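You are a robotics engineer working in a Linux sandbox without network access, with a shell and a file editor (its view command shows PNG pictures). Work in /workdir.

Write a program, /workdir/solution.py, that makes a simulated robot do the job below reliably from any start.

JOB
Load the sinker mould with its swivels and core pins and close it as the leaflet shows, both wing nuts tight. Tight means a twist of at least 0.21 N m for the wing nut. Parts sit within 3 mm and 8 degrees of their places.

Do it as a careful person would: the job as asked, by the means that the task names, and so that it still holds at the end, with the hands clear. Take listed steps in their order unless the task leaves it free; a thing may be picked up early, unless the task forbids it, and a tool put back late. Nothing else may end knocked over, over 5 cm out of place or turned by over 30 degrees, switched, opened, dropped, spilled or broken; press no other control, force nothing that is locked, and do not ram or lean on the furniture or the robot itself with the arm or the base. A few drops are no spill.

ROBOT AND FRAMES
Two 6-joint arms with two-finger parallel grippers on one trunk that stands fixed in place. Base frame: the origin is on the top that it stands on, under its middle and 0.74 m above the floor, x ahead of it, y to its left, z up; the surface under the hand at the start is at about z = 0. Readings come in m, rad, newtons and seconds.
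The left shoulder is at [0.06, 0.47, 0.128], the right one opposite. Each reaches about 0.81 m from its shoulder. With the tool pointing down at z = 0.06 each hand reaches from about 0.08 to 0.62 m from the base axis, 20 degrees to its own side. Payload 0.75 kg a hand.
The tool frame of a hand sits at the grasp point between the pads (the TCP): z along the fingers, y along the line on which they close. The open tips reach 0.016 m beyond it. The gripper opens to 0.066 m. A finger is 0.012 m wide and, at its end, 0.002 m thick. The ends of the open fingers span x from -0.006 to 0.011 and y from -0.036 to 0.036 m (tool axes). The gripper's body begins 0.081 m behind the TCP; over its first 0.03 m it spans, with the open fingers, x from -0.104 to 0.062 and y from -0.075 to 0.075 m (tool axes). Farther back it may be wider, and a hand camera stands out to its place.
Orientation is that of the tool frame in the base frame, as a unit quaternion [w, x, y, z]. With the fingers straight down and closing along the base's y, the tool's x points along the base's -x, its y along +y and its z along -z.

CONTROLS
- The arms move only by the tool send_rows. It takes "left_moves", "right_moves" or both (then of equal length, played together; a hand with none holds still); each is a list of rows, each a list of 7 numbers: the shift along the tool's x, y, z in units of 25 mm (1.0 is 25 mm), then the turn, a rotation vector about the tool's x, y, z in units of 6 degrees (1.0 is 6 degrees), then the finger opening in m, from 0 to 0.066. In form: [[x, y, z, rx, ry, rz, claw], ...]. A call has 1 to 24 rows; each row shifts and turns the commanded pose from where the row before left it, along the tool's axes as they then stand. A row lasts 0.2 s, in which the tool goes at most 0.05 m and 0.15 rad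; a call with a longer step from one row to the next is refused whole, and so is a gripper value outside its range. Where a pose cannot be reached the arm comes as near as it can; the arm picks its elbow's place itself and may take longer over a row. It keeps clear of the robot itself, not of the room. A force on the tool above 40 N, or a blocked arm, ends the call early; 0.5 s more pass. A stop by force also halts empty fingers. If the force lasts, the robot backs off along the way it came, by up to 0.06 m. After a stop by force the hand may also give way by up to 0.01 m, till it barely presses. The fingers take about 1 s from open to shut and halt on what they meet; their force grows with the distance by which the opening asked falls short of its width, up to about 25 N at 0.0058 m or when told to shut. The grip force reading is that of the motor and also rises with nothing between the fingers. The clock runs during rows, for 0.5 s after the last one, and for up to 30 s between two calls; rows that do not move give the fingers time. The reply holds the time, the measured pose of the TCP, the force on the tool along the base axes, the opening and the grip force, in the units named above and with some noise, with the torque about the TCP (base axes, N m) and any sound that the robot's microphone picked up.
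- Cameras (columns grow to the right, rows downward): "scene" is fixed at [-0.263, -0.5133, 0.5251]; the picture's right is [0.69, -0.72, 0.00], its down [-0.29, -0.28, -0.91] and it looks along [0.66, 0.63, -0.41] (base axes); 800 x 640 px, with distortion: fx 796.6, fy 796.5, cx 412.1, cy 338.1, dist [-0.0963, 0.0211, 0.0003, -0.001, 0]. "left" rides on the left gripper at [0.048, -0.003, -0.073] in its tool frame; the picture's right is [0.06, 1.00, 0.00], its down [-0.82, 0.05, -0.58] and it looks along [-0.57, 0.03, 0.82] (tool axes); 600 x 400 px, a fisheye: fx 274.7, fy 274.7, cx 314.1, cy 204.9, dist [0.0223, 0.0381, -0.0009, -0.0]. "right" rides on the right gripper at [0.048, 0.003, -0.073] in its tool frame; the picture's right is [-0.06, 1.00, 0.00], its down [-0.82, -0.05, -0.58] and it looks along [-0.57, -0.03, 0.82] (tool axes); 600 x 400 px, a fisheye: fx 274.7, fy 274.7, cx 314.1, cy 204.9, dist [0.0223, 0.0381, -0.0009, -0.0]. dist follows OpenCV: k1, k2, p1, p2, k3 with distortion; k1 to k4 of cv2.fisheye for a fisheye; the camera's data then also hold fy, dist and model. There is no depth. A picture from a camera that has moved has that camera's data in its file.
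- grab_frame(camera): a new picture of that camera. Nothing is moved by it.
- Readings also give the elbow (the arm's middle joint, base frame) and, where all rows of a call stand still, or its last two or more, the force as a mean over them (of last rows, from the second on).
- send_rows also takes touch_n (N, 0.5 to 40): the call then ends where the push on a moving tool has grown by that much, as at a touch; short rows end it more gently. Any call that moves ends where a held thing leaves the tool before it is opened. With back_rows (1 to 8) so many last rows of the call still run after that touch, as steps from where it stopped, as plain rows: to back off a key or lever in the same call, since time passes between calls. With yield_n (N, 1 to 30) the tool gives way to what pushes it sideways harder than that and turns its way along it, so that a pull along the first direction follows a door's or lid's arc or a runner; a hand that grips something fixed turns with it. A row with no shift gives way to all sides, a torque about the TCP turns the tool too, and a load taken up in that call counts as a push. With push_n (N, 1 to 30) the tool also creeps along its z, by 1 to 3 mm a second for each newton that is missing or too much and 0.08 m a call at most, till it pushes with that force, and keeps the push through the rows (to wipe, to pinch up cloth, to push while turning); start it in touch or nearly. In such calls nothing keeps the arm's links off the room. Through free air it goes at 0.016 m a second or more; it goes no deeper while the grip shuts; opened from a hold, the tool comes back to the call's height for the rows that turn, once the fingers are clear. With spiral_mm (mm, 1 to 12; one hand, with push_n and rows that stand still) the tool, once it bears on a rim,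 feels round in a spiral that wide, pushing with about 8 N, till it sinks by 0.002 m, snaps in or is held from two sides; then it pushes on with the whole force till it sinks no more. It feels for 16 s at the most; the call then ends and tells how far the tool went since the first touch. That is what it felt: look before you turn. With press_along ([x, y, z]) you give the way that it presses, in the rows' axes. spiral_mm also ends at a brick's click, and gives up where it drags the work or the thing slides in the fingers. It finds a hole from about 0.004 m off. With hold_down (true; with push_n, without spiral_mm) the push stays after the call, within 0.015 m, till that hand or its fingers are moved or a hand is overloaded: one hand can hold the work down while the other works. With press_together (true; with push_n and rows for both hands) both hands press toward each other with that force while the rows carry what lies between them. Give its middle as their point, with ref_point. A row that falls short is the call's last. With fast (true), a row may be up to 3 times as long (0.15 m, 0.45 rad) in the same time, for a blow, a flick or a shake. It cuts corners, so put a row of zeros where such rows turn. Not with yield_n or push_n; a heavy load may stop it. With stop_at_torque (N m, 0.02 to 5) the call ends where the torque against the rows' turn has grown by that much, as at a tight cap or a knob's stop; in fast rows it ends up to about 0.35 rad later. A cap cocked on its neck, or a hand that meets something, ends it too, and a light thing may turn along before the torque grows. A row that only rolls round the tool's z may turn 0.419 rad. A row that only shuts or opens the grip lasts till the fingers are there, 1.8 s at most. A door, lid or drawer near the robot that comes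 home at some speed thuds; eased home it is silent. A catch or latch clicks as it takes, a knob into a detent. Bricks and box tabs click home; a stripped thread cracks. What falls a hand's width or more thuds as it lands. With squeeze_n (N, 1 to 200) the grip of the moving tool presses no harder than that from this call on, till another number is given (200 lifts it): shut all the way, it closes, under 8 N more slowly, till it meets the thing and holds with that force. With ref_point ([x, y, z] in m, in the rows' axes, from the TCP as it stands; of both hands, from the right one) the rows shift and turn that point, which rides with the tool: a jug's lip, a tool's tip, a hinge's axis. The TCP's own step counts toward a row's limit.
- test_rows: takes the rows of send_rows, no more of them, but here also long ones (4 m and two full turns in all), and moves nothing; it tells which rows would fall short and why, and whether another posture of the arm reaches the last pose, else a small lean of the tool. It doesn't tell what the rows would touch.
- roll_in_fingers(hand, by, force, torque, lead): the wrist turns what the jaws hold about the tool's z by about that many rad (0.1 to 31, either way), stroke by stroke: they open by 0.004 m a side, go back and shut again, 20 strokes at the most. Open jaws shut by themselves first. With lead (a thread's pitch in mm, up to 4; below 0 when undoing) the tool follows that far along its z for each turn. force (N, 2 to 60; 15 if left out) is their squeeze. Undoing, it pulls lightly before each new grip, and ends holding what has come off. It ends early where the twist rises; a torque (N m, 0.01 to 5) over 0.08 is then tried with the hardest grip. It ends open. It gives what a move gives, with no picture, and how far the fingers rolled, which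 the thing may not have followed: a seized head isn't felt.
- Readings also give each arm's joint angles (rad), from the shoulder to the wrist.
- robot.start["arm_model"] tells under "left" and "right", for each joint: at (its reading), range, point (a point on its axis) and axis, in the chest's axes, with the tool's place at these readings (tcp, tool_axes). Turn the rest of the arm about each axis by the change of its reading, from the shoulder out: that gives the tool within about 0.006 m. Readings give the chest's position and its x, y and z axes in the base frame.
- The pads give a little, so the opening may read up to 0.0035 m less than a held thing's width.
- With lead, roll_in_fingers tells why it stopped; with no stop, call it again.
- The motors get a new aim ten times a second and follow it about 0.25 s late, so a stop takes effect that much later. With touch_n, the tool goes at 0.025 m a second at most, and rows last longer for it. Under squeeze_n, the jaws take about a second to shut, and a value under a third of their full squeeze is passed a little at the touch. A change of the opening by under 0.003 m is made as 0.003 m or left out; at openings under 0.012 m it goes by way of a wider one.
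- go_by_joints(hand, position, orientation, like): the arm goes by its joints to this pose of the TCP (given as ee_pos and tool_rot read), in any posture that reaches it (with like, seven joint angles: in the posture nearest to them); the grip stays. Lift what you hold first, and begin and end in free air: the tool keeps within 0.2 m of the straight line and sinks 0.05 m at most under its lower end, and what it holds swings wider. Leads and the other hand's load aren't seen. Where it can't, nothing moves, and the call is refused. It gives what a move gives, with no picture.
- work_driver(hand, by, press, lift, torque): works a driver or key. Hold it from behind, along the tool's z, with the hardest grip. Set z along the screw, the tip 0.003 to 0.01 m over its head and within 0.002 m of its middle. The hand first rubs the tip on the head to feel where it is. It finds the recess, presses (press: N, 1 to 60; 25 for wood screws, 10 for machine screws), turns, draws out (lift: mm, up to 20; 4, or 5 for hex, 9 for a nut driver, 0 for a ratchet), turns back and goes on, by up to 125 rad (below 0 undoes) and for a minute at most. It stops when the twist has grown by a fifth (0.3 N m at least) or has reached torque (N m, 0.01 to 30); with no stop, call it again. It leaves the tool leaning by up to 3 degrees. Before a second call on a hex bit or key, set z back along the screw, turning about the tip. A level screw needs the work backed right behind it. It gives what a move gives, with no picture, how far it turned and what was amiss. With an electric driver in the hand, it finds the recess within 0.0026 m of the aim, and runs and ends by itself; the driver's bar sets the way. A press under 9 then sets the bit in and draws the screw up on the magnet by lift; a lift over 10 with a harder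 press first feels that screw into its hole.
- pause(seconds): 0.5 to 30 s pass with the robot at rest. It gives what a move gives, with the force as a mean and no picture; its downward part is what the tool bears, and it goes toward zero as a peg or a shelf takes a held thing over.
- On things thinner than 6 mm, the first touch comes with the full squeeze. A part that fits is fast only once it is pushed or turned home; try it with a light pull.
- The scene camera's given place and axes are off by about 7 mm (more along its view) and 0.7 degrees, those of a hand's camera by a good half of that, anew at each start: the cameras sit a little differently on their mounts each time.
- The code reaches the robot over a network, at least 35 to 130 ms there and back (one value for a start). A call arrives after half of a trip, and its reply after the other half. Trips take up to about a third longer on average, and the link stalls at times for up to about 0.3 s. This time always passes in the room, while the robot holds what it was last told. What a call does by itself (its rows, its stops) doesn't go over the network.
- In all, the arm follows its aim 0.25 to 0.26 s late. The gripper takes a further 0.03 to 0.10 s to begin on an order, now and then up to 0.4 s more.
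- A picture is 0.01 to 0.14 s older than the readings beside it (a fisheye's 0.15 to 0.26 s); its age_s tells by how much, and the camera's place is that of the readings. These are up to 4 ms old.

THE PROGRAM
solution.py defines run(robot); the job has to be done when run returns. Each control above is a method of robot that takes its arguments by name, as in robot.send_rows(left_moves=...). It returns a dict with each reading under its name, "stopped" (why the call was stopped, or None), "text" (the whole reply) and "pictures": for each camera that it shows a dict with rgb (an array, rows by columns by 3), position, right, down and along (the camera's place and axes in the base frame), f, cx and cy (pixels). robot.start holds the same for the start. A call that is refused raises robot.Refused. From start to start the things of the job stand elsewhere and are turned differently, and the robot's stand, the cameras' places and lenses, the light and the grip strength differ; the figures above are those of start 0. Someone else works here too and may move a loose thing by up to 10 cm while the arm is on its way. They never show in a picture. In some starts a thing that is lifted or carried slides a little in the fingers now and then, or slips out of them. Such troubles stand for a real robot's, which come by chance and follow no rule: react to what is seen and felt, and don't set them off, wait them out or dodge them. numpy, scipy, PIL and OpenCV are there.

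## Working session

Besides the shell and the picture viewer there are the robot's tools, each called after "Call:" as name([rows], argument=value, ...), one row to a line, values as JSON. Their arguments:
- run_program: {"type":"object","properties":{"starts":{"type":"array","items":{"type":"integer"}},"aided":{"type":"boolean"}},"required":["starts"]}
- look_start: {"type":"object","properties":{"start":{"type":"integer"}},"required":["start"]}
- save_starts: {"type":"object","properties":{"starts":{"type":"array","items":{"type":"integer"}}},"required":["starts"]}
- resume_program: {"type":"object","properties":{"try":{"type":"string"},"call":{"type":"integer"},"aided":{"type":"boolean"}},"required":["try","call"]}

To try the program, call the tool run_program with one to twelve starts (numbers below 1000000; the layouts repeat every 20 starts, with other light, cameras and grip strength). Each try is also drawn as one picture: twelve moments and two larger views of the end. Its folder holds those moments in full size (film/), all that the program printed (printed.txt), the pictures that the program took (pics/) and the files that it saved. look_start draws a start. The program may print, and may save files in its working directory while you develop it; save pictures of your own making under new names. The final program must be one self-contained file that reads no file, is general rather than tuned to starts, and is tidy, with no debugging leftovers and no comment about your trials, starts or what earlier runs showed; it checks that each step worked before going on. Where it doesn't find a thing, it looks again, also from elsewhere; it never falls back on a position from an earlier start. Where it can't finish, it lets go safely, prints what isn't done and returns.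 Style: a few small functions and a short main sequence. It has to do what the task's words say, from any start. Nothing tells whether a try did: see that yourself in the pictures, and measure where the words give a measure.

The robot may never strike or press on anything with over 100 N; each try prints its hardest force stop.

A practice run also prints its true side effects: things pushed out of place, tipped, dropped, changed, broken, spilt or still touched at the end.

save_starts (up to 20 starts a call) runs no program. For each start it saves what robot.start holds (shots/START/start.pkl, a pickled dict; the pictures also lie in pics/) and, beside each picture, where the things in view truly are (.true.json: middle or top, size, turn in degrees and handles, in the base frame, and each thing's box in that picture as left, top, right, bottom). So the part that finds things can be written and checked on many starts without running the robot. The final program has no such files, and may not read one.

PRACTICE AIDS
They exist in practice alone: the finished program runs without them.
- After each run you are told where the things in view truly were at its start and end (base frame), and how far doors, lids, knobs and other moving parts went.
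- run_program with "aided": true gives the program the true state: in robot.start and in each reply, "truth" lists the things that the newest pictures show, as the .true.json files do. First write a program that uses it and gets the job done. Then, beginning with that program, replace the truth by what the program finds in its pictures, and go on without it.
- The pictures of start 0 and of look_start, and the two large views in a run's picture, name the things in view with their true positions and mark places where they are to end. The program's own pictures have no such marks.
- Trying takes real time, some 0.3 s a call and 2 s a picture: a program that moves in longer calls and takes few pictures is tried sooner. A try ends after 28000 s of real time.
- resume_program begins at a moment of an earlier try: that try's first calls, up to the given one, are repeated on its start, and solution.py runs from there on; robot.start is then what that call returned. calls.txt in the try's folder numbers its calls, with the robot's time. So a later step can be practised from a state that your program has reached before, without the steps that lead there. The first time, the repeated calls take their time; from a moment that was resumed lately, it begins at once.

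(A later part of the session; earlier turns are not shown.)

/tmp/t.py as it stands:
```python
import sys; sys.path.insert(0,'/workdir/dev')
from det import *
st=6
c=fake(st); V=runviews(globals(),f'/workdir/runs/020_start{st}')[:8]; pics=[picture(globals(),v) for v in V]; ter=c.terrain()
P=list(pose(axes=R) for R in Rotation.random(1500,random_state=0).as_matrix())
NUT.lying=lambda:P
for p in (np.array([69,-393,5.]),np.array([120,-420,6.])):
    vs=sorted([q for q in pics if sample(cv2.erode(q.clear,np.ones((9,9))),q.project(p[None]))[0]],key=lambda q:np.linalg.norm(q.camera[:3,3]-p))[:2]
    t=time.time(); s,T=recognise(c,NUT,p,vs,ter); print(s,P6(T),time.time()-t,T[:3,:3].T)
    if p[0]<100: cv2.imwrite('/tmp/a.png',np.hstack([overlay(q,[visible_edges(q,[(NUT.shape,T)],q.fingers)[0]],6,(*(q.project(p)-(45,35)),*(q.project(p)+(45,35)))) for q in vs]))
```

```bash
cd /workdir && cat src/50_arm.py src/55_route.py
```

```text
# ----------------------------------------------------------------------- arm

OPEN = 66.0
PAD = np.array([PAD_X, 0, TIP_Z - 4])
SAG = np.array([0, 3.1, 2.3, 6, 6, 0]) / 1000       # rad that each joint gives to one N m
DRAG = np.array([3.5, 1.6, 7, 0, 0, 2]) / 1000      # rad that it trails its aim by; the shoulder, to one N m


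class Trouble(Exception):
    """A step did not work out as planned."""


class Failure(Exception):
    """The job cannot go on."""


class Arm:
    """Drives one arm in the board's frame, making up for its joints' sag and offsets."""

    def __init__(self, robot, side):
        self.robot, self.side = robot, side
        start = robot.start
        self.shoulder = shift(*1000 * np.add(start["chest position"], start["arm_model"][side]["point"][1]))
        self.gauge = Gauge(self.shoulder, MOUNTS[side])
        self.aim, self.asked = None, OPEN
        self.part, self.held, self.span, self.views = None, None, 0.0, []
        self.read(start)

    def read(self, reply):
        axes = Rotation.from_quat(np.roll(reply[self.side + "_tool_rot"], -1)).as_matrix()
        self.reading = backward(inv(self.shoulder) @ pose(1000 * np.array(reply[self.side + "_ee_pos"]), axes))
        self.opening = 1000 * reply[self.side + "_opening"]
        self.reply = reply

    @property
    def joints(self):
        return self.reading + self.gauge.offsets

    @property
    def tool(self):
        return self.gauge.stand @ forward(self.joints)

    @property
    def holds(self):
        return self.part is not None and self.opening > max(self.span - 5, self.span / 2)

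    @property
    def load(self):
        return self.part.kind.weight if self.part else 0.0

    @property
    def push(self):
        """How hard the hand bears down, in N; the joints' friction makes up to 4 N of it."""
        return self.reply[self.side + "_ft_force"][2] + self.load

    def joints_for(self, tool):
        return backward(inv(self.gauge.stand) @ tool)

    def aim_for(self, joints):
        return joints - self.gauge.offsets - SAG * moments(joints, self.load)

    def take_over(self):
        """Sets the motors' aim afresh, to where the arm is."""
        self.aim = self.aim_for(self.joints)
        T = self.shoulder @ forward(self.aim)
        self.read(self.robot.go_by_joints(hand=self.side, position=(T[:3, 3] / 1000).tolist(),
                                          orientation=np.roll(Rotation.from_matrix(T[:3, :3]).as_quat(), 1).tolist()))

    def send(self, aims, **options):
        """Plays joint aims, a row for each."""
        poses = forward(np.vstack([self.aim, aims]))
        steps = [untwist(inv(A) @ B) for A, B in zip(poses, poses[1:])]
        rows = [np.r_[s[:3] / 25, np.degrees(s[3:]) / 6, min(self.asked, OPEN) / 1000].round(6).tolist() for s in steps]
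        for first in range(0, len(rows), 24):
            self.read(self.robot.send_rows(**{self.side + "_moves": rows[first:first + 24]}, **options))
            if self.reply["stopped"]:
                self.take_over()
                raise Trouble(f"the {self.side} arm was stopped")
        self.aim = aims[-1]

    def swing(self, corners, pace=1.0):
        """Runs along straight lines in joint space through corners, easing in and out."""
        corners = [self.aim] + [self.aim_for(corner) for corner in corners]
        line = np.vstack([np.linspace(a, b, 8, False) for a, b in zip(corners, corners[1:])] + corners[-1:])
        poses = forward(line)
        steps = np.array([difference(A, B) for A, B in zip(poses, poses[1:])]) / (38, 7.5)
        rows = np.r_[0, np.cumsum(steps.max(1) + 1e-6)]
        n = int(rows[-1] / pace) + 4
        speed = np.minimum(np.minimum(np.arange(1, n + 1), np.arange(n, 0, -1)), 4)
        along = np.cumsum(speed) / speed.sum() * rows[-1]
        self.send(np.array([np.interp(along, rows, column) for column in line.T]).T)

    def glide(self, tool, pace=0.15):
        """Goes to tool along a straight line, each joint leaning on its friction."""
        start = self.tool
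        way = untwist(inv(start) @ tool)
        n = 1 + int(np.linalg.norm(way[:3]) / 15)
        corners = self.joints_for(start @ twists(np.outer(np.arange(n + 1) / n, way)))
        if slack(corners).min() < -0.03 or np.abs(np.diff(corners, axis=0)).max() > 1:
            raise Trouble(f"a place is out of the {self.side} arm's reach")
        drag = DRAG * (1, moments(self.joints, self.load)[1], 1, 1, 1, 1)
        self.swing(corners + drag * np.clip((corners[-1] - corners[0]) / 0.01, -1, 1), pace)

    def miss(self, tool, point):
        """The way from where a point of the tool is to where it would be at tool."""
        return apply(tool, point) - apply(self.tool, point)

    def nudge(self, point, changes):
        """Plays the present aim with each of these twists, taken about a point of the tool in the board's axes."""
        aim = self.gauge.stand @ forward(self.aim)
        pivot = pose(apply(aim, point))
        self.send(backward(inv(self.gauge.stand) @ pivot @ twists(changes) @ inv(pivot) @ aim))

    def sink(self, tool, point, stride=2.0):
        """Lowers a point of the tool to its place at tool, steering on the way; tells whether nothing held it up."""
        idle = 0.0
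        while idle < (3 if self.push > 6.5 else 12):
            miss = self.miss(tool, point)
            if miss[2] > -0.5:
                return True
            step = min(-miss[2], np.clip(-0.35 * miss[2], stride, 5))
            sideways = unit(miss[:2]) * np.clip((0.4 if idle else 0.8) * np.hypot(*miss[:2]) - 0.15, 0, 2.5)
            yaw = 0.7 * np.clip(untwist(tool @ inv(self.tool))[5], -0.03, 0.03)
            self.nudge(point, np.linspace(0, np.r_[sideways, -step, 0, 0, yaw], 2 + int(step / 3.5))[1:])
            gained = self.miss(tool, point)[2] - miss[2]
            idle = idle + max(step, 1) if gained < 0.3 * step else 0
        return False

    def run_in(self, tool, point, within):
        """Brings a point of the tool down to within so many mm of its place at tool, backing off to try again."""
        for attempt in range(6):
            if attempt or self.miss(tool, point)[2] > -6 or difference(self.tool, tool)[1] > 1.5:
                self.glide(shift(z=20) @ tool, 0.3)
                self.glide(shift(z=9) @ tool)
            self.sink(tool, point)
            if np.hypot(*self.miss(tool, point)[:2]) < within * (1 + attempt / 6):
                return
        raise Trouble(f"the {self.side} hand does not get to its place")

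    def wiggle(self, point):
        """Circles and twists a little, farther sideways since the arm is softer that way."""
        outward = unit((self.tool[:3, 3] - self.gauge.stand[:3, 3]) * (1, 1, 0))
        a = np.linspace(0, 4 * np.pi, 24)[:, None]
        circle = np.c_[5 * np.cos(a) * outward + 10 * np.sin(a) * np.cross(Z, outward), 0.02 * np.sin(1.5 * a) * Z]
        self.nudge(point, circle * np.sin(a / 4))

    def grip(self, opening):
        self.asked = opening
        self.send([self.aim])

    def lift(self, height):
        self.glide(shift(z=height) @ self.tool)

    def picture(self):
        return Picture(self.robot.grab_frame(camera=self.side)["pictures"][self.side])


# ------------------------------------------------------------------ planning

def strain(arm, tools, opening, terrain, rise=15, give=0.0):
    """How awkward each of these tool poses is.

    It is infinite where the arm cannot come down to it from rise mm above, or lacks more than give mm of room.
    """
    shape, tools = tools.shape[:-2], tools.reshape(-1, 4, 4)
    cost, (local, levels) = np.full(len(tools), np.inf), hand_points(opening)
    downward = np.flatnonzero(tools[:, 2, 2] < -0.3)
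    for some in np.array_split(downward, len(downward) // 2000 + 1) if len(downward) else []:
        q = arm.joints_for(shift(z=rise) @ tools[some])
        room = np.minimum(slack(q), slack(arm.joints_for(tools[some])))
        some, q, room = (values[room > -0.01 * give] for values in (some, q, room))
        points = local @ tools[some, :3, :3].transpose(0, 2, 1) + tools[some, None, :3, 3]
        lack = terrain.crowding(points, levels)
        some, q, room, points, lack = (values[lack <= give] for values in (some, q, room, points, lack))
        near, fair = (terrain.crowding(points, levels + k) for k in (1, 2))
        tilt = np.arccos(np.minimum(-tools[some, 2, 2], 1))
        cost[some] = (lack + 0.6 * np.minimum(near, 2) + 0.1 * np.minimum(fair, 3) + 1.5 * tilt ** 2
                      + 6 * np.maximum(0.3 - room, 0) + 2 * np.maximum(-0.5 - q[:, 2], 0)
                      + 0.3 * q[:, 3] ** 2 + 0.03 * q[:, 5] ** 2)
    return cost.reshape(shape)


class Route:
    """The easiest way of a part to its goal, by way of free spots on the board if that helps."""

    SPOTS = [shift(x, y, BOARD_TOP) for x in (-115, -75) for y in range(-100, 101, 50)]

    def __init__(self, arms, part, terrain):
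        self.arms, self.kind, self.terrain = arms, part.kind, terrain
        kind, outline = part.kind, np.vstack(part.kind.shape.skins)
        stops = [(part.goal, part.goal)] + [
            (spot @ A, spot @ B) for spot in self.SPOTS for A, B in kind.setdowns or [kind.rests[:1] * 2]
            if terrain.is_bare(apply(spot @ B, outline))]
        self.ends, self.rests = np.array(stops).transpose(1, 0, 2, 3)
        self.to_go = np.r_[0, np.full(len(stops) - 1, np.inf)]
        self.falls = np.array([difference(*stop)[1] for stop in stops]) / 50
        takes = [self.strains(arm, self.rests, kind.grasps, 7).min(1) for arm in arms]
        self.puts = [self.put_strains(arm, kind.grasps).min(1) for arm in arms]
        for _ in range(4):
            onward = [(take + onward).min(1) for take, onward in zip(takes, self.onward())]
            self.to_go[1:] = (1 + self.falls + np.min(onward, axis=0))[1:]

    def strains(self, arm, poses, grasps, room, rise=15, give=0.0):
        """The strain for each pose, each way that the part looks alike there, and each grasp."""
        tools = poses[:, None, None] @ np.array(self.kind.alike)[:, None] @ np.array(grasps)
        return strain(arm, tools, self.kind.width + room, self.terrain, rise, give)

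    def put_strains(self, arm, grasps, give=0.0):
        costs = self.strains(arm, self.ends, grasps, 4, give=give)
        costs[0] = self.strains(arm, self.ends[:1], grasps, 4, self.kind.entry + 14, give)[0]
        costs[0, :, [angle(G[:3, 2], -Z) > self.kind.lean for G in grasps]] = np.inf
        return costs

    def onward(self):
        """For each arm and grasp, the strain that is still to come once the part is in the hand."""
        return [(puts + self.to_go[:, None]).min(0) for puts in self.puts]

    def first_grasp(self, start):
        """The arm, the like pose, the grasp and its width to begin with from start."""
        costs = np.array([self.strains(arm, start[None], self.kind.grasps, 7)[0] + onward
                          for arm, onward in zip(self.arms, self.onward())])
        if np.isinf(costs.min()):
            return self.any_grasp(start)
        a, k, g = np.unravel_index(costs.argmin(), costs.shape)
        return self.arms[a], start @ self.kind.alike[k], self.kind.grasps[g], self.kind.width

    def any_grasp(self, start):
        """The like for a part that lies awkwardly: whatever grasp across its middle there is room for."""
        middle, options = apply(start, self.kind.landmark), []
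        outline = apply(start, self.kind.shape.edges(apply(inv(start), 1e4 * Z))[0]) - middle
        for heading in turns(Z, 24):
            beside, along = (outline @ heading[:3, :2]).T
            low, high = np.percentile(along[np.abs(beside) < 6], (0, 100))
            closing = heading[:3, 1]
            tools = pinches(middle + closing * (low + high) / 2, closing, 3, (-30, -15, 0, 15, 30), (-20, -10, 0, 10, 20), (1,))
            for arm in self.arms if high - low < OPEN - 12 else []:
                costs = strain(arm, np.array(tools), high - low + 5, self.terrain) + (high - low) / 4
                options.append((costs.min(), arm, inv(start) @ tools[costs.argmin()], high - low))
        cost, arm, grasp, width = min(options, key=lambda option: option[0])
        if np.isinf(cost):
            raise Trouble(f"the {self.kind.name} cannot be reached")
        return arm, start, grasp, width

    def destination(self, arm, to_goal):
        """Where to let go of the part as the hand now holds it, where it will then lie, and whether that is its goal."""
        costs = self.put_strains(arm, [inv(arm.held)], 2.5)[..., 0] + np.minimum(self.to_go, 100)[:, None]
        costs[0] += 0 if to_goal else np.inf
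        if np.isinf(costs.min()):
            return (self.any_spot(arm),) * 2 + (False,)
        n, k = np.unravel_index(costs.argmin(), costs.shape)
        return self.ends[n] @ self.kind.alike[k], self.rests[n] @ self.kind.alike[k], n == 0

    def any_spot(self, arm):
        """A pose just over the bare board for a part that the hand cannot turn to one of its rests."""
        outline = np.vstack(self.kind.shape.skins)
        lowest = max(apply(arm.held, outline)[:, 2].max(), TIP_Z + 2)
        tools = products(self.SPOTS, [T @ shift(z=lowest + 0.5) @ DOWN for T in turns(Z, 24)])
        costs = strain(arm, np.array(tools), arm.opening + 7, self.terrain)
        costs += [0 if self.terrain.is_bare(apply(tool @ arm.held, outline)) else 100 for tool in tools]
        return tools[costs.argmin()] @ arm.held
```

```bash
cd /workdir && cat src/60_cell.py src/65_sight.py src/67_search.py
```

```text
# ---------------------------------------------------------------------- cell

SLAB, FITTINGS, LOWER = Shape().box((-150, 150), (-380, 380), (0, BOARD_TOP)), make_fittings(), make_lower()
MAST = Shape().lathe((0, 0, 0), Z, [(0, 55), (500, 55)])


class Cell:
    """The two arms and what is known of the things on the table."""

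    def __init__(self, robot):
        self.arms = [Arm(robot, side) for side in ("left", "right")]
        self.parts = make_parts()
        self.surroundings = make_surroundings()
        self.active = None

    def things(self, without=None):
        """The (shape, pose) pairs of all that stands on the board."""
        carried = [arm.part for arm in self.arms] + [without]
        return [(SLAB, STAY), (FITTINGS, STAY), (LOWER, STAY)] + [
            (part.kind.shape, part.pose) for part in self.parts if part.pose is not None and part not in carried]

    @property
    def obstacles(self):
        return [(self.surroundings, STAY), (MAST, self.arms[0].gauge.stand @ inv(self.arms[0].shoulder))]

    def terrain(self, without=None):
        return Terrain(self.things(without) + self.obstacles)

    def look(self, arm):
        """A picture from the hand's camera, placed in the board's frame."""
        picture = arm.picture()
        picture.camera, picture.fingers = arm.gauge.mount, fingers_at(np.eye(4), arm.opening)
        picture.screen(picture.fingers + ([(arm.part.kind.shape, arm.held)] if arm.part else []))
        arm.views = arm.views[-2:] + [copy(picture)] if arm.part else []
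        picture.share = arm.gauge.update(picture, arm.reading, self.things())
        picture.fingers = fingers_at(arm.tool, arm.opening)
        return picture

    def inspect(self, place, distance, count=1):
        """Pictures of a place, taken with the fingertips so far from it, each from another side."""
        terrain, turned = self.terrain(), products(turns(Z, 12), [turn(Y, -a) for a in (0, 15, 30)])
        centred = pose(place) @ np.array(turned) @ DOWN @ shift(0, 0, -distance - TIP_Z)
        tools = np.array([centred @ shift(y=y) for y in ((0,) if count == 1 else (-25, 25))])
        costs = [strain(arm, tools, OPEN, terrain, 0).sum(0) + 0.5 * (arm is not self.active)
                 + 0.2 * (1 + centred[:, 0, 0]) for arm in self.arms]
        a, k = np.unravel_index(np.argmin(costs), np.shape(costs))
        arm, pictures = self.arms[a], []
        for tool in tools[:, k] if np.isfinite(costs[a][k]) else []:
            self.use(arm)
            self.travel(arm, tool, OPEN)
            pictures.append(self.look(arm))
        return pictures

    def get_bearings(self, arm):
        """Finds where the camera sits on the hand and where the board lies."""
        arm.take_over()
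        pictures, openings = [], []
        for opening in (14, 36, OPEN):
            arm.grip(opening)
            arm.send([arm.aim] * 2)
            pictures.append(arm.picture())
            openings.append(arm.opening)
        mount, _ = find_mount(arm.side, pictures, openings)
        picture = pictures[-1]
        picture.camera = mount
        picture.screen(fingers_at(np.eye(4), arm.opening))
        gauges = [Gauge(shift(-360, y) @ arm.shoulder, mount) for y in (-120, -60, 0, 60, 120)]
        for gauge in gauges:
            gauge.covariance[1, 1] = 30 ** 2
        shares = [gauge.update(picture, arm.reading, self.things(), 0) for gauge in gauges]
        arm.gauge = gauges[np.argmax(shares)]
        return max(shares)

    def park(self, arm):
        self.travel(arm, arm.gauge.stand @ shift(340, 0, 90) @ DOWN)

    def use(self, arm):
        """Gets the other arm out of this one's way."""
        if self.active is not arm:
            self.park(self.arms[arm is self.arms[0]])
            self.active = arm

    def travel(self, arm, tool, opening=None):
        """Takes the hand to tool, over whatever is in the way, and sets the fingers as it goes."""
        arm.asked = arm.asked if opening is None else opening
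        terrain, (local, levels) = self.terrain(), hand_points(max(arm.opening, arm.asked))
        levels = np.maximum(levels + 1, 4)
        if arm.part:
            local = np.vstack([local] + [apply(arm.held, skin) for skin in arm.part.kind.shape.skins])
            levels = np.pad(levels, (0, len(local) - len(levels)), constant_values=4)
        end, ways = np.clip(arm.joints_for(tool), *LIMITS.T), []
        for level in (0, 70, 90, 110, 135, 160, 200):
            raised = [shift(z=max(level - T[2, 3], 0)) @ T for T in (arm.tool, tool)]
            corners = [np.clip(arm.joints_for(T), *LIMITS.T) for T in raised] + [end]
            for corner, q in zip(corners, (arm.joints, end)):
                corner[5] = q[5] if abs(corner[5] - q[5]) > 2 else corner[5]
            poses = arm.gauge.stand @ forward(np.linspace(corners[0], corners[1], 60))
            points = local @ poses[:, :3, :3].transpose(0, 2, 1) + poses[:, None, :3, 3]
            ways.append((terrain.crowding(points, levels).max(), level, corners))
            if ways[-1][0] == 0:
                break
        arm.swing(min(ways, key=lambda way: way[:2])[2], 0.6 if arm.part else 0.9)


# ------------------------------------------------------------- finding parts

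SEEN = 0.4          # the share of a part's edges that shows it to be there
GLIMPSED = 0.27     # the like for a part that has been felt to go in


def refit(shape, T, pictures, frame, sigma, others=(), start=None):
    """Refines a pose T in pictures; sigma is its doubt along and about the axes of frame."""
    moved = frame if start is None else start @ inv(T) @ frame
    for reaches in ((4, 3), (2, 1.5, 1.5)):
        views = []
        for picture in pictures:
            points, tangents = visible_edges(picture, [(shape, moved @ inv(frame) @ T)],
                                             list(others) + picture.fingers, picture.frame)
            views.append((picture, apply(inv(moved), points), tangents @ moved[:3, :3]))
        moved, share, _ = fit_edges(views, moved, sigma, reaches, prior=frame)
    change = twist(untwist(inv(T) @ moved @ inv(frame) @ T))
    return T @ change @ twist(np.r_[0, 0, 0, -shape.axis * (shape.axis @ untwist(change)[3:])]), share


def rate(shape, T, pictures, motions, others=(), blur=1.5):
    """How well the shape suits the pictures after each of several small motions from T."""
    scores, count = np.zeros(len(motions)), 0
    for picture in pictures:
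        points, tangents = visible_edges(picture, [(shape, T)], list(others) + picture.fingers, picture.frame)
        some = np.random.default_rng(0).permutation(len(points))[:100]
        if len(some) > 5:
            scores += len(some) * edge_score(picture, points[some], tangents[some], motions, blur, picture.frame)
            count += len(some)
    return scores / (count + 10)


def scan(shape, T, pictures, frame, spans, others=()):
    """The pose on a grid around T that suits the pictures best; spans are mm along and degrees about frame's axes."""
    lever = np.linalg.norm(apply(inv(frame) @ T, shape.points), axis=1).mean()
    spans, steps = np.r_[spans[:3], np.radians(spans[3:])], np.r_[1, 1, 1, np.full(3, 1 / lever)]
    grid = np.stack(np.meshgrid(*[np.arange(-n, n + 1) for n in spans // steps]), -1).reshape(-1, 6) * steps
    motions = frame @ twists(grid) @ inv(frame)
    scores = rate(shape, T, pictures, motions, others) * (1 - 0.05 * np.linalg.norm(grid / (spans + 1e-9), axis=1))
    return motions[scores.argmax()] @ T


def find_part(cell, part, pictures, guided=False):
    """Refines the pose of a part that lies about where it is thought to; a guided one can only be higher."""
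    shape, others, T = part.kind.shape, cell.things(part), part.pose
    if guided:
        T = scan(shape, shift(z=3) @ T, pictures, pose(T[:3, 3]), (0, 0, 4, 0, 0, 0), others)
    else:
        T = scan(shape, T, pictures, pose(T[:3, 3]), (4, 4, 0, 0, 0, 0 if abs(shape.axis[2]) else 8), others)
    sigma = (0.4, 0.4, 1.5, 1, 1, 1) if guided else (2, 2, 0.6, 1.5, 1.5, 5)
    part.pose, share = refit(shape, T, pictures, pose(T[:3, 3]), sigma, others)
    return share


def see_held(arm, pictures, slid=False):
    """Where the part sits in the fingers, and the share of edges that agree, if it has slid or if it has not."""
    shape = arm.part.kind.shape
    if slid:
        start = scan(shape, arm.held, pictures, pose(PAD), (0, 0, 9, 0, 20, 0))
        return refit(shape, arm.held, pictures, pose(PAD), (1.5, 0.4, 4, 3, 10, 3), start=start)
    ray = unit((PAD - arm.gauge.mount[:3, 3]) * (1, 0, 1))
    return refit(shape, arm.held, pictures, pose(PAD, np.c_[np.cross(Y, ray), Y, ray]), (1.5, 0.4, 0.15, 3, 4, 3))


def has_slid(arm, pictures):
    _, share = see_held(arm, pictures)
    return share < 0.7 and see_held(arm, pictures, True)[1] > max(share + 0.15, 0.5)


def oddness(cell, picture):
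    """For each pixel, how much the edges round it run all ways without a known thing to explain them."""
    gx, gy = (g / picture.light[..., None] for g in picture.gradient(1.2))
    things = cell.things()
    weight = (picture.clear & ~picture.cover(things[3:] + cell.obstacles, 2)) / (0.002 + (gx ** 2 + gy ** 2).sum(2))
    weight *= 1 - 0.5 * picture.cover(things[1:3], 2)
    xx, xy, yy = (cv2.GaussianBlur((a * b).sum(2) * weight, (0, 0), 6) for a, b in ((gx, gx), (gx, gy), (gy, gy)))
    return (xx + yy) / 2 - np.hypot((xx - yy) / 2, xy)


def oddities(cell, pictures, terrain):
    """The places where the pictures show something unknown, the plainest first."""
    spots, places = [], []
    for picture in pictures:
        odd = oddness(cell, picture)
        for row, column in zip(*np.nonzero((odd >= cv2.dilate(odd, np.ones((19, 19)))) & (odd > 0.08))):
            ray = picture.camera[:3, 3] + np.arange(40, 400)[:, None] * picture.rays([column, row])
            met = ray[ray[:, 2] < terrain.height(ray) + 6]
            if len(met) and np.all(np.abs(met[0, :2]) < (240, 460)):
                spots.append((odd[row, column], met[0]))
    for _, place in sorted(spots, key=lambda spot: -spot[0]):
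        if all(np.linalg.norm(place - other) > 14 for other in places):
            places.append(place)
    return places


def recognise(cell, kind, place, pictures, terrain, attitudes):
    """The share of edges and the pose with which a part of this kind near place suits the pictures best."""
    shape, outline, guesses = kind.shape, np.vstack(kind.shape.skins), []
    offsets = np.array([(x, y, 0) for x in np.arange(-12, 13, 2.0) for y in np.arange(-12, 13, 2.0)])
    for T in attitudes:
        T = pose(place - apply(T, kind.landmark)) @ T
        points = apply(T, outline) + offsets[:, None]
        drops = (points[..., 2] - terrain.height(points)).min(1)
        motions = twists(np.c_[offsets - np.outer(drops, Z), 0 * offsets])
        scores = rate(shape, T, pictures, motions, blur=2.0)
        guesses.append((scores.max(), motions[scores.argmax()] @ T))
    fits = []
    for _, T in sorted(guesses, key=lambda guess: -guess[0])[:5]:
        for _ in range(2):
            T, share = refit(shape, T, pictures, pose(apply(T, kind.landmark)), (3, 3, 1.5, 6, 6, 10), cell.things())
        fits.append((share, T))
    return max(fits, key=lambda fit: fit[0])


STATIONS = [(x, y) for k, y in enumerate((-340, -140, 60, 260)) for x in (-90, 30, 150)[::(-1) ** k]]
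TUMBLED = twists(np.c_[np.zeros((1500, 3)), Rotation.random(1500, random_state=0).as_rotvec()])


def showing(pictures, place):
    """The two nearest of the pictures that show a place."""
    some = [p for p in pictures if sample(cv2.erode(p.clear, np.ones((11, 11))), p.project(place[None]))[0]]
    return sorted(some, key=lambda p: np.linalg.norm(p.camera[:3, 3] - place))[:2]


def identify(cell, parts, place, terrain, tumbled):
    """Takes a close look at a place, and gives what lies there to one of the missing parts, if it is one."""
    pictures, kinds = cell.inspect(place, 45, 2), {part.kind: part for part in parts if part.pose is None}
    finds = [(*recognise(cell, kind, place, pictures, terrain, TUMBLED if tumbled else kind.lying()), part)
             for kind, part in kinds.items() if pictures]
    share, T, part = max(finds, key=lambda find: find[0], default=(0, None, None))
    if share > 0.6:
        part.pose = T


def search(cell, parts, near=None):
    """Finds the parts whose places are not known: first near one place, then all over the table, twice."""
    rounds = [[(x + d, y + d, BOARD_TOP) for x, y in STATIONS] for d in (0, -40)]
    if near is not None:
        rounds.insert(0, [(near[0] + x, near[1] + y, BOARD_TOP) for x, y in ((-45, -45), (45, 45))])
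    for stations in rounds:
        pictures = [picture for station in stations for picture in cell.inspect(station, 130)]
        terrain = cell.terrain()
        places = oddities(cell, pictures, terrain)
        for tumbled, some in ((False, places[:25]), (True, places[:8])):
            for place in some:
                kinds = {part.kind for part in parts if part.pose is None}
                known = [apply(part.pose, part.kind.landmark) for part in cell.parts if part.pose is not None]
                if np.linalg.norm(known - place, axis=1).min() < 12:
                    continue
                if tumbled or any(recognise(cell, kind, place, showing(pictures, place), terrain, kind.lying())[0] > 0.52
                                  for kind in kinds):
                    identify(cell, parts, place, terrain, tumbled)
                if all(part.pose is not None for part in parts):
                    return
    raise Failure(f"a {next(part for part in parts if part.pose is None).kind.name} is not to be seen")


def find_again(cell, part):
    """Looks for a part where it was last seen, and then farther afield."""
    if part.last_seen is None:
        return search(cell, [part])
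    place = apply(part.last_seen, part.kind.landmark)
    pictures = cell.inspect(place, 45, 2)
    part.pose = part.last_seen
    if find_part(cell, part, pictures) < SEEN + 0.1:
        part.pose = None
        search(cell, [part], place)
```

```bash
cd /workdir && cat src/70_moves.py dev/r1.py dev/t2.py dev/dbg.py
```

```text
# --------------------------------------------------------------------- moves

NUDGES = ((0, 0), (0, 0), (0, 0), (0.8, 0), (-0.8, 0), (0, 0.8), (0, -0.8), (0, 0), (1.6, 0), (-1.6, 0))


def aside(cell, arm, tool, opening):
    """A pose back from tool and to one side, for a second view of what lies there."""
    poses = np.array([tool @ shift(x, 40 * side, -50) for x in (0, -15, 15) for side in SIDES])
    return poses[np.argmin(strain(arm, poses, opening, cell.terrain(), 0))]


def backdrop(cell, arm):
    """A pose near the hand's in which the held part shows against the bare board."""
    terrain, outline = cell.terrain(), apply(arm.tool @ arm.held, np.vstack(arm.part.kind.shape.skins))
    eye = (arm.tool @ arm.gauge.mount)[:3, 3]
    moves = np.array([(x, y, 10) for x in range(-80, 81, 20) for y in range(-60, 61, 20)])
    behind = np.vstack([eye + (outline - eye) * (eye[2] + 10 - z) / (eye[2] - outline[:, 2:]) for z in (BOARD_TOP, PLATE_SEAT)])
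    clutter = (np.abs(terrain.height(behind + moves[:, None]) - BOARD_TOP) > 1).mean(1)
    tools = twists(np.c_[moves, 0 * moves]) @ arm.tool
    return tools[np.argmin(strain(arm, tools, arm.opening, terrain, 0) + 5 * clutter + np.linalg.norm(moves, axis=1) / 100)]


def lose(part):
    part.last_seen, part.pose = part.pose, None
    raise Trouble(f"the {part.kind.name} is not where it was")


def pick(cell, arm, part, grasp, width):
    cell.use(arm)
    cell.travel(arm, aside(cell, arm, part.pose @ grasp, width + 9), width + 9)
    pictures = [cell.look(arm)]
    find_part(cell, part, pictures)
    arm.glide(shift(z=35) @ part.pose @ grasp, 0.4)
    arm.glide(shift(z=20) @ part.pose @ grasp)
    pictures.append(cell.look(arm))
    if find_part(cell, part, pictures) < SEEN:
        lose(part)
    arm.run_in(shift(z=4) @ part.pose @ grasp, PAD, 1.5)
    arm.sink(shift(z=0.3) @ part.pose @ grasp, PAD)
    arm.grip(0)
    if not max(width - 6, 1) < arm.opening < width + 2:
        lose(part)
    held = inv(arm.tool) @ part.pose
    arm.part, arm.held, arm.span = part, shift(y=-apply(held, apply(grasp, PAD))[1]) @ held, arm.opening
    way = part.goal[:3, 3] - part.pose[:3, 3]
    arm.lift(30 + (max(way[2] + part.kind.entry - 12, 0) if np.hypot(*way[:2]) < 20 else 0))
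    check_hold(cell, arm)


def check_hold(cell, arm):
    if not arm.holds:
        raise Trouble(f"the {arm.part.kind.name} has slipped out of the fingers")
    cell.look(arm)
    slid = has_slid(arm, arm.views[-1:])
    if slid:
        arm.glide(shift(-8, 0, 8) @ arm.tool)
        cell.look(arm)
        arm.views = arm.views[-2:]
        slid = has_slid(arm, arm.views)
    arm.held, _ = see_held(arm, arm.views, slid)


def foot(arm, goal):
    """The point of the tool that lies under the held part's origin, level with its underside, when it is at goal."""
    bottom = apply(goal, np.vstack(arm.part.kind.shape.skins))[:, 2].min()
    return apply(arm.held @ inv(goal), np.r_[goal[:2, 3], bottom])


def is_level(cell, arm):
    """Whether a long part has gone down at both ends; one that is held up at an end has turned in the fingers."""
    cell.look(arm)
    held, _ = see_held(arm, arm.views[-1:], has_slid(arm, arm.views[-1:]))
    if abs((arm.tool @ held)[2, 1]) < np.radians(1.8):
        return True
    arm.held, arm.views = held, arm.views[-1:]
    return False


def lower(cell, arm, goal, entry):
    """Lowers the held part to goal, which it can first meet entry mm higher; tells whether it went in."""
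    target, point, long = goal @ inv(arm.held), foot(arm, goal), arm.load > 0
    arm.run_in(shift(z=entry + (3 if long else 1.5)) @ target, point, 0.9)
    arm.sink(shift(z=max(entry - 6, 0.3)) @ target, point)
    miss = arm.miss(target, point)
    if entry < 6:
        return miss[2] > -1.8 or entry == 0
    if -miss[2] > entry - 3.5 or np.hypot(*miss[:2]) > 3 or long and not is_level(cell, arm):
        return False
    for _ in range(4):
        if arm.sink(shift(z=0.8) @ target, point, 3) or arm.miss(target, point)[2] > -2.5:
            break
        arm.wiggle(point)
    return True


def put(cell, arm, goal, entry):
    """Brings the held part to goal, trying a little to each side if it is held up."""
    for nudge in NUDGES:
        cell.travel(arm, shift(z=entry + 28) @ goal @ inv(arm.held))
        check_hold(cell, arm)
        arm.glide(shift(z=entry + 14) @ goal @ inv(arm.held))
        check_hold(cell, arm)
        if lower(cell, arm, pose(arm.tool[:3, :2] @ nudge * (1, 1, 0)) @ goal, entry):
            return
        arm.glide(shift(z=entry + 26) @ goal @ inv(arm.held), 0.25)
        cell.travel(arm, backdrop(cell, arm))
        arm.views = []
        check_hold(cell, arm)
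    raise Trouble(f"the {arm.part.kind.name} does not go in")


def let_go(cell, arm, rest, guided=False):
    """Opens the fingers and looks where the part has come to lie."""
    part, arm.part.pose = arm.part, rest
    arm.grip(arm.span + 8.5)
    arm.part, tool = None, arm.tool
    arm.lift(30)
    pictures = [cell.look(arm)]
    arm.glide(shift(z=10) @ aside(cell, arm, tool, arm.opening), 0.4)
    pictures.append(cell.look(arm))
    if find_part(cell, part, pictures, guided) < (GLIMPSED if guided else SEEN):
        lose(part)


def is_seated(part):
    return all(np.less(part.kind.mismatch(part.pose, part.goal), part.kind.play))


def carry(cell, part):
    """Takes a part one stage nearer to its goal."""
    route, kind = Route(cell.arms, part, cell.terrain(part)), part.kind
    arm, part.pose, grasp, width = route.first_grasp(part.pose)
    pick(cell, arm, part, grasp, width)
    end, rest, final = route.destination(arm, True)
    if final and kind is NUT:
        screw_on(cell, arm, end)
        return
    put(cell, arm, end, kind.entry if final else 0)
    let_go(cell, arm, rest, final and kind.entry > 6)
    part.fitted = is_seated(part)
    if part.fitted:
        part.pose = pose(np.r_[part.pose[:2, 3], part.goal[2, 3]])


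def recover(cell):
    """Gets the working hand free and empty after a trouble."""
    arm = cell.active
    part = arm.part
    if part and arm.holds:
        arm.lift(max(100 - apply(arm.tool, PAD)[2], 10))
        check_hold(cell, arm)
        end, rest, _ = Route(cell.arms, part, cell.terrain(part)).destination(arm, False)
        put(cell, arm, end, 0)
        let_go(cell, arm, rest)
    else:
        if part:
            part.last_seen, part.pose, arm.part = arm.tool @ arm.held, None, None
        arm.grip(max(arm.opening + 8, arm.asked))
        arm.lift(30)


def fit(cell, part):
    """Gets one part into its place, making good what goes wrong on the way."""
    stuck, reason = False, "it does not stay there"
    for _ in range(14):
        try:
            if stuck:
                recover(cell)
            stuck = False
            if part.pose is None:
                find_again(cell, part)
            carry(cell, part)
        except Trouble as trouble:
            stuck, reason = True, trouble
        if part.fitted:
            return
    raise Failure(reason)
def roll(arm,to,step=0.4,**k):
    d=to-arm.aim[5]; arm.send(arm.aim+np.linspace(0,d,2+int(abs(d)/step))[1:,None]*np.eye(6)[5],**k)
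@guarded
def run(robot):
    _TROUBLES[0]=12
    cell=load_state(robot,'/workdir/runs/026_start22/s0332.pkl'); arm=cell.active; part=arm.part
    part.pose=arm.tool@arm.held; q0=arm.aim[5]; arm.grip(42); arm.part=None
    point=np.array([0,0,TIP_Z]); rec=[]
    def miss(z): return np.r_[part.goal[:2,3],z]-apply(arm.tool,point)
    def truth(): cell.look(arm); LOG([(t['centre'],t['yaw'],t['tilt'],t['foot_top_z']) for t in robot.truth if 'nut' in t['name'] and t['centre'][2]>0.05])
    truth()
    z=76; hi=1.9
    for s in range(15):
        roll(arm,hi-np.pi-0.5 if s else q0+np.pi/2)
        m=miss(z); arm.nudge(point,np.array([np.r_[0.6*m,0,0,0]]))
        arm.grip(18); stop=False; t=arm.reply['clock']
        try: roll(arm,hi,0.2,stop_at_torque=0.2)
        except Trouble: stop=True
        LOG('stroke',s,'miss',m,miss(z),'q %.2f Tz %.2f t %.1f'%(arm.reading[5],arm.reply[arm.side+'_wrist_torque'][2],arm.reply['clock']-t))
        if s<4 or stop: truth()
        if stop:
            for k in range(8):
                try: roll(arm,arm.aim[5]+0.1)
                except Trouble: pass
                LOG('q %.2f Tz %.2f'%(arm.reading[5],arm.reply[arm.side+'_wrist_torque'][2]),miss(z))
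            truth(); break
        arm.grip(42)
@guarded
def run(robot):
    _LIMIT[0]=1200
    cell=Cell(robot)
    for a in cell.arms: cell.get_bearings(a)
    search(cell,cell.parts[10:]); save_state(cell,'found')
    for i in WHICH:
        fit(cell,cell.parts[i]); save_state(cell,i)
import pickle,time,os,sys,traceback
np.set_printoptions(precision=2,suppress=True,linewidth=200)
_LIMIT=[1500]; _LOG=open('log.txt','w'); _N=[0]; _DRAW=[True]; _PICS=[]; _T0=time.time()
def LOG(*a):
    print('%4d'%_N[0],*a,file=_LOG,flush=True)
def P6(T):
    v=untwist(T); return '[%.2f %.2f %.2f | %.1f %.1f %.1f]'%(*v[:3],*np.degrees(v[3:]))
class Counted:
    def __init__(s,r): s.r=r; s.start=r.start; s.Refused=r.Refused
    def __getattr__(s,n):
        def f(**k):
            _N[0]+=1
            if _N[0]>_LIMIT[0]: raise SystemError('call limit')
            out=getattr(s.r,n)(**k)
            if out.get('stopped'): LOG('STOPPED',n,out['stopped'][:300].replace('\n',' '))
            t=out.get('text','')
            if 'sound' in t or 'hear' in t: LOG('SOUND',[l for l in t.split('\n') if 'sound' in l or 'hear' in l])
            if 'truth' in out: s.truth=out['truth']
            return out
        return f
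def _wrap(owner,name,after):
    f=getattr(owner,name) if not isinstance(owner,dict) else owner[name]
    def g(*a,**k):
        r=f(*a,**k); after(r,*a,**k); return r
    if isinstance(owner,dict): owner[name]=g
    else: setattr(owner,name,g)
def _draw(pic,things,others,color):
    if 'im' not in pic.gradients:
        pic.gradients['im']=cv2.resize((255*(pic.rgb[...,::-1]/255.)**0.8).astype(np.uint8),None,fx=2,fy=2,interpolation=cv2.INTER_CUBIC),_N[0]
    pic.im,pic.n=pic.gradients['im']
    P,_=visible_edges(pic,things,others,pic.frame)
    if len(P):
        for u in (pic.project(P)+0.5)*2-0.5: cv2.circle(pic.im,(int(u[0]*16),int(u[1]*16)),10,color,-1,cv2.LINE_AA,4)
    cv2.imwrite('o%04d.jpg'%pic.n,pic.im,[1,88])
def _look(pic,cell,arm,*a,**k):
    LOG('look',arm.side,'%.2f'%pic.share,'tip',apply(arm.tool,PAD).round(1),'corr',apply(arm.tool,PAD)-_BEFORE[0],'open %.1f'%arm.opening)
    _draw(pic,cell.things(),pic.fingers+([(arm.part.kind.shape,arm.tool@arm.held)] if arm.part else []),(0,255,0))
    pickle.dump(dict(camera=pic.camera,tool=arm.tool,opening=arm.opening,side=arm.side,mount=arm.gauge.mount,reading=arm.reading,held=arm.held if arm.part else None,
        part=cell.parts.index(arm.part) if arm.part else None,poses=[p.pose for p in cell.parts]),open('v%04d.pkl'%_N[0],'wb'))
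_wrap(Cell,'look',_look)
_BEFORE=[0]
_wrap(Arm,'picture',lambda r,arm:_BEFORE.__setitem__(0,apply(arm.tool,PAD)))
def _refit(r,shape,T,pictures,frame,*a,**k):
    if not _DRAW[0]: return
    LOG('  refit','%.2f'%r[1],'d',P6(inv(frame)@r[0]@inv(T)@frame),'at',r[0][:3,3],'tilt %.1f %.1f'%(angle(r[0][:3,2],Z),90-angle(r[0][:3,0],Z)))
    _draw(pictures[-1],[(shape,r[0])],pictures[-1].fingers,(255,0,255))
_wrap(globals(),'refit',_refit)
_hs=has_slid
def has_slid(arm,pictures):
    _DRAW[0]=False; r=_hs(arm,pictures); _DRAW[0]=True
    if r: LOG('SLID?',len(pictures))
    return r
_wrap(globals(),'scan',lambda r,shape,T,pictures,frame,*a,**k:_DRAW[0] and difference(r,T)>(0.1,0.1) and LOG('  scan',P6(inv(frame)@r@inv(T)@frame)))
def _miss(tag):
    def f(r,arm,tool,*a,**k):
        p=a[0] if tag=='sink' else PAD; LOG('   ',tag,'z %.1f'%apply(tool,p)[2],'miss',apply(arm.tool,p)-apply(tool,p),'rot',np.degrees(untwist(arm.tool@inv(tool))[3:]).round(1),'push %.1f'%arm.push,r if r is not None else '')
    return f
_wrap(Arm,'glide',_miss('glide')); _wrap(Arm,'sink',_miss('sink'))
_wrap(Arm,'grip',lambda r,arm,*a,**k:LOG('    grip',a,'-> %.1f'%arm.opening,'force',arm.reply[arm.side+'_grasp_force']))
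_wrap(Cell,'get_bearings',lambda r,c,arm:LOG('bearings',arm.side,'%.2f'%r,P6(arm.gauge.stand@inv(arm.shoulder)),P6(inv(MOUNTS[arm.side])@arm.gauge.mount)))
_wrap(Route,'first_grasp',lambda r,route,*a:LOG('=== plan',route.kind.name,r[0].side,'w %.0f'%r[3],'tilt %.0f'%angle((r[1]@r[2])[:3,2],-Z),'q',r[0].joints_for(r[1]@r[2]).round(1)))
_wrap(Route,'destination',lambda r,route,arm,*a:LOG('  = dest',r[0][:3,3],r[2],'part tilt %.0f'%angle(r[0][:3,2],Z),'tilt %.0f'%angle((r[0]@inv(arm.held))[:3,2],-Z),'q',arm.joints_for(r[0]@inv(arm.held)).round(1)))
_wrap(globals(),'lower',lambda r,cell,arm,goal,entry:LOG('  PECK',arm.part.kind.name,'entry',entry,'%.1f%s'%(-arm.miss(goal@inv(arm.held),foot(arm,goal))[2],'' if r else '!')))
_wrap(Arm,'wiggle',lambda r,arm,p:LOG('WIGGLE'))
_wrap(globals(),'is_level',lambda r,cell,arm:LOG('level' if r else 'TILTED'))
_wrap(globals(),'is_seated',lambda r,part:np.linalg.norm(part.pose[:3,3]-part.goal[:3,3])<30 and LOG('SEATED' if r else 'NOTSEATED',part.kind.name,part.pose[:3,3]-part.goal[:3,3],'%.1f deg'%part.kind.mismatch(part.pose,part.goal)[1]))
_rec=recognise
def recognise(cell,kind,place,pictures,terrain,att):
    _DRAW[0]=False; r=_rec(cell,kind,place,pictures,terrain,att); _DRAW[0]=True
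    LOG(' recog',kind.name,place.round(),len(pictures),len(att),'%.2f'%r[0],r[1][:3,3].round(1),'tilt %.0f'%angle(r[1][:3,2],Z))
    if r[0]>0.5 and pictures: _draw(pictures[-1],[(kind.shape,r[1])],pictures[-1].fingers,(255,0,255))
    return r
_TROUBLES=[3]
def _tinit(s,*a):
    Exception.__init__(s,*a); LOG('TROUBLE',*a); _TROUBLES[0]-=1
    if _TROUBLES[0]<0: raise SystemError('trouble limit')
Trouble.__init__=_tinit
def save_state(cell,tag=''):
    def arm(a): return dict(gauge=a.gauge.__dict__,aim=a.aim,asked=a.asked,held=a.held,span=a.span,part=cell.parts.index(a.part) if a.part else None,reading=a.reading,opening=a.opening,shoulder=a.shoulder,side=a.side)
    pickle.dump(dict(arms=[arm(a) for a in cell.arms],active=cell.arms.index(cell.active),parts=[(p.pose,p.fitted,p.last_seen) for p in cell.parts]),open('s%04d.pkl'%_N[0],'wb')); LOG('STATE',tag)
def load_state(robot,f):
    d=pickle.load(open(f,'rb')); _N[0]=int(f[-8:-4]); old=robot.start
    robot.start=pickle.load(open('/workdir/shots/1/start.pkl','rb')); cell=Cell(robot); robot.start=old
    for p,(T,ok,l) in zip(cell.parts,d['parts']): p.pose,p.fitted,p.last_seen=T,ok,l
    for a,s in zip(cell.arms,d['arms']):
        a.gauge.__dict__.update(s.pop('gauge')); a.__dict__.update(s); a.reply=old; a.part=None if s['part'] is None else cell.parts[s['part']]
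    cell.active=cell.arms[d['active']]; return cell
def guarded(f):
    def run(robot):
        try: f(Counted(robot))
        except Exception:
            LOG(traceback.format_exc()); print(traceback.format_exc()[-300:])
        print('calls',_N[0],'time %d'%(time.time()-_T0),'cpu %d'%time.process_time())
    return run
```

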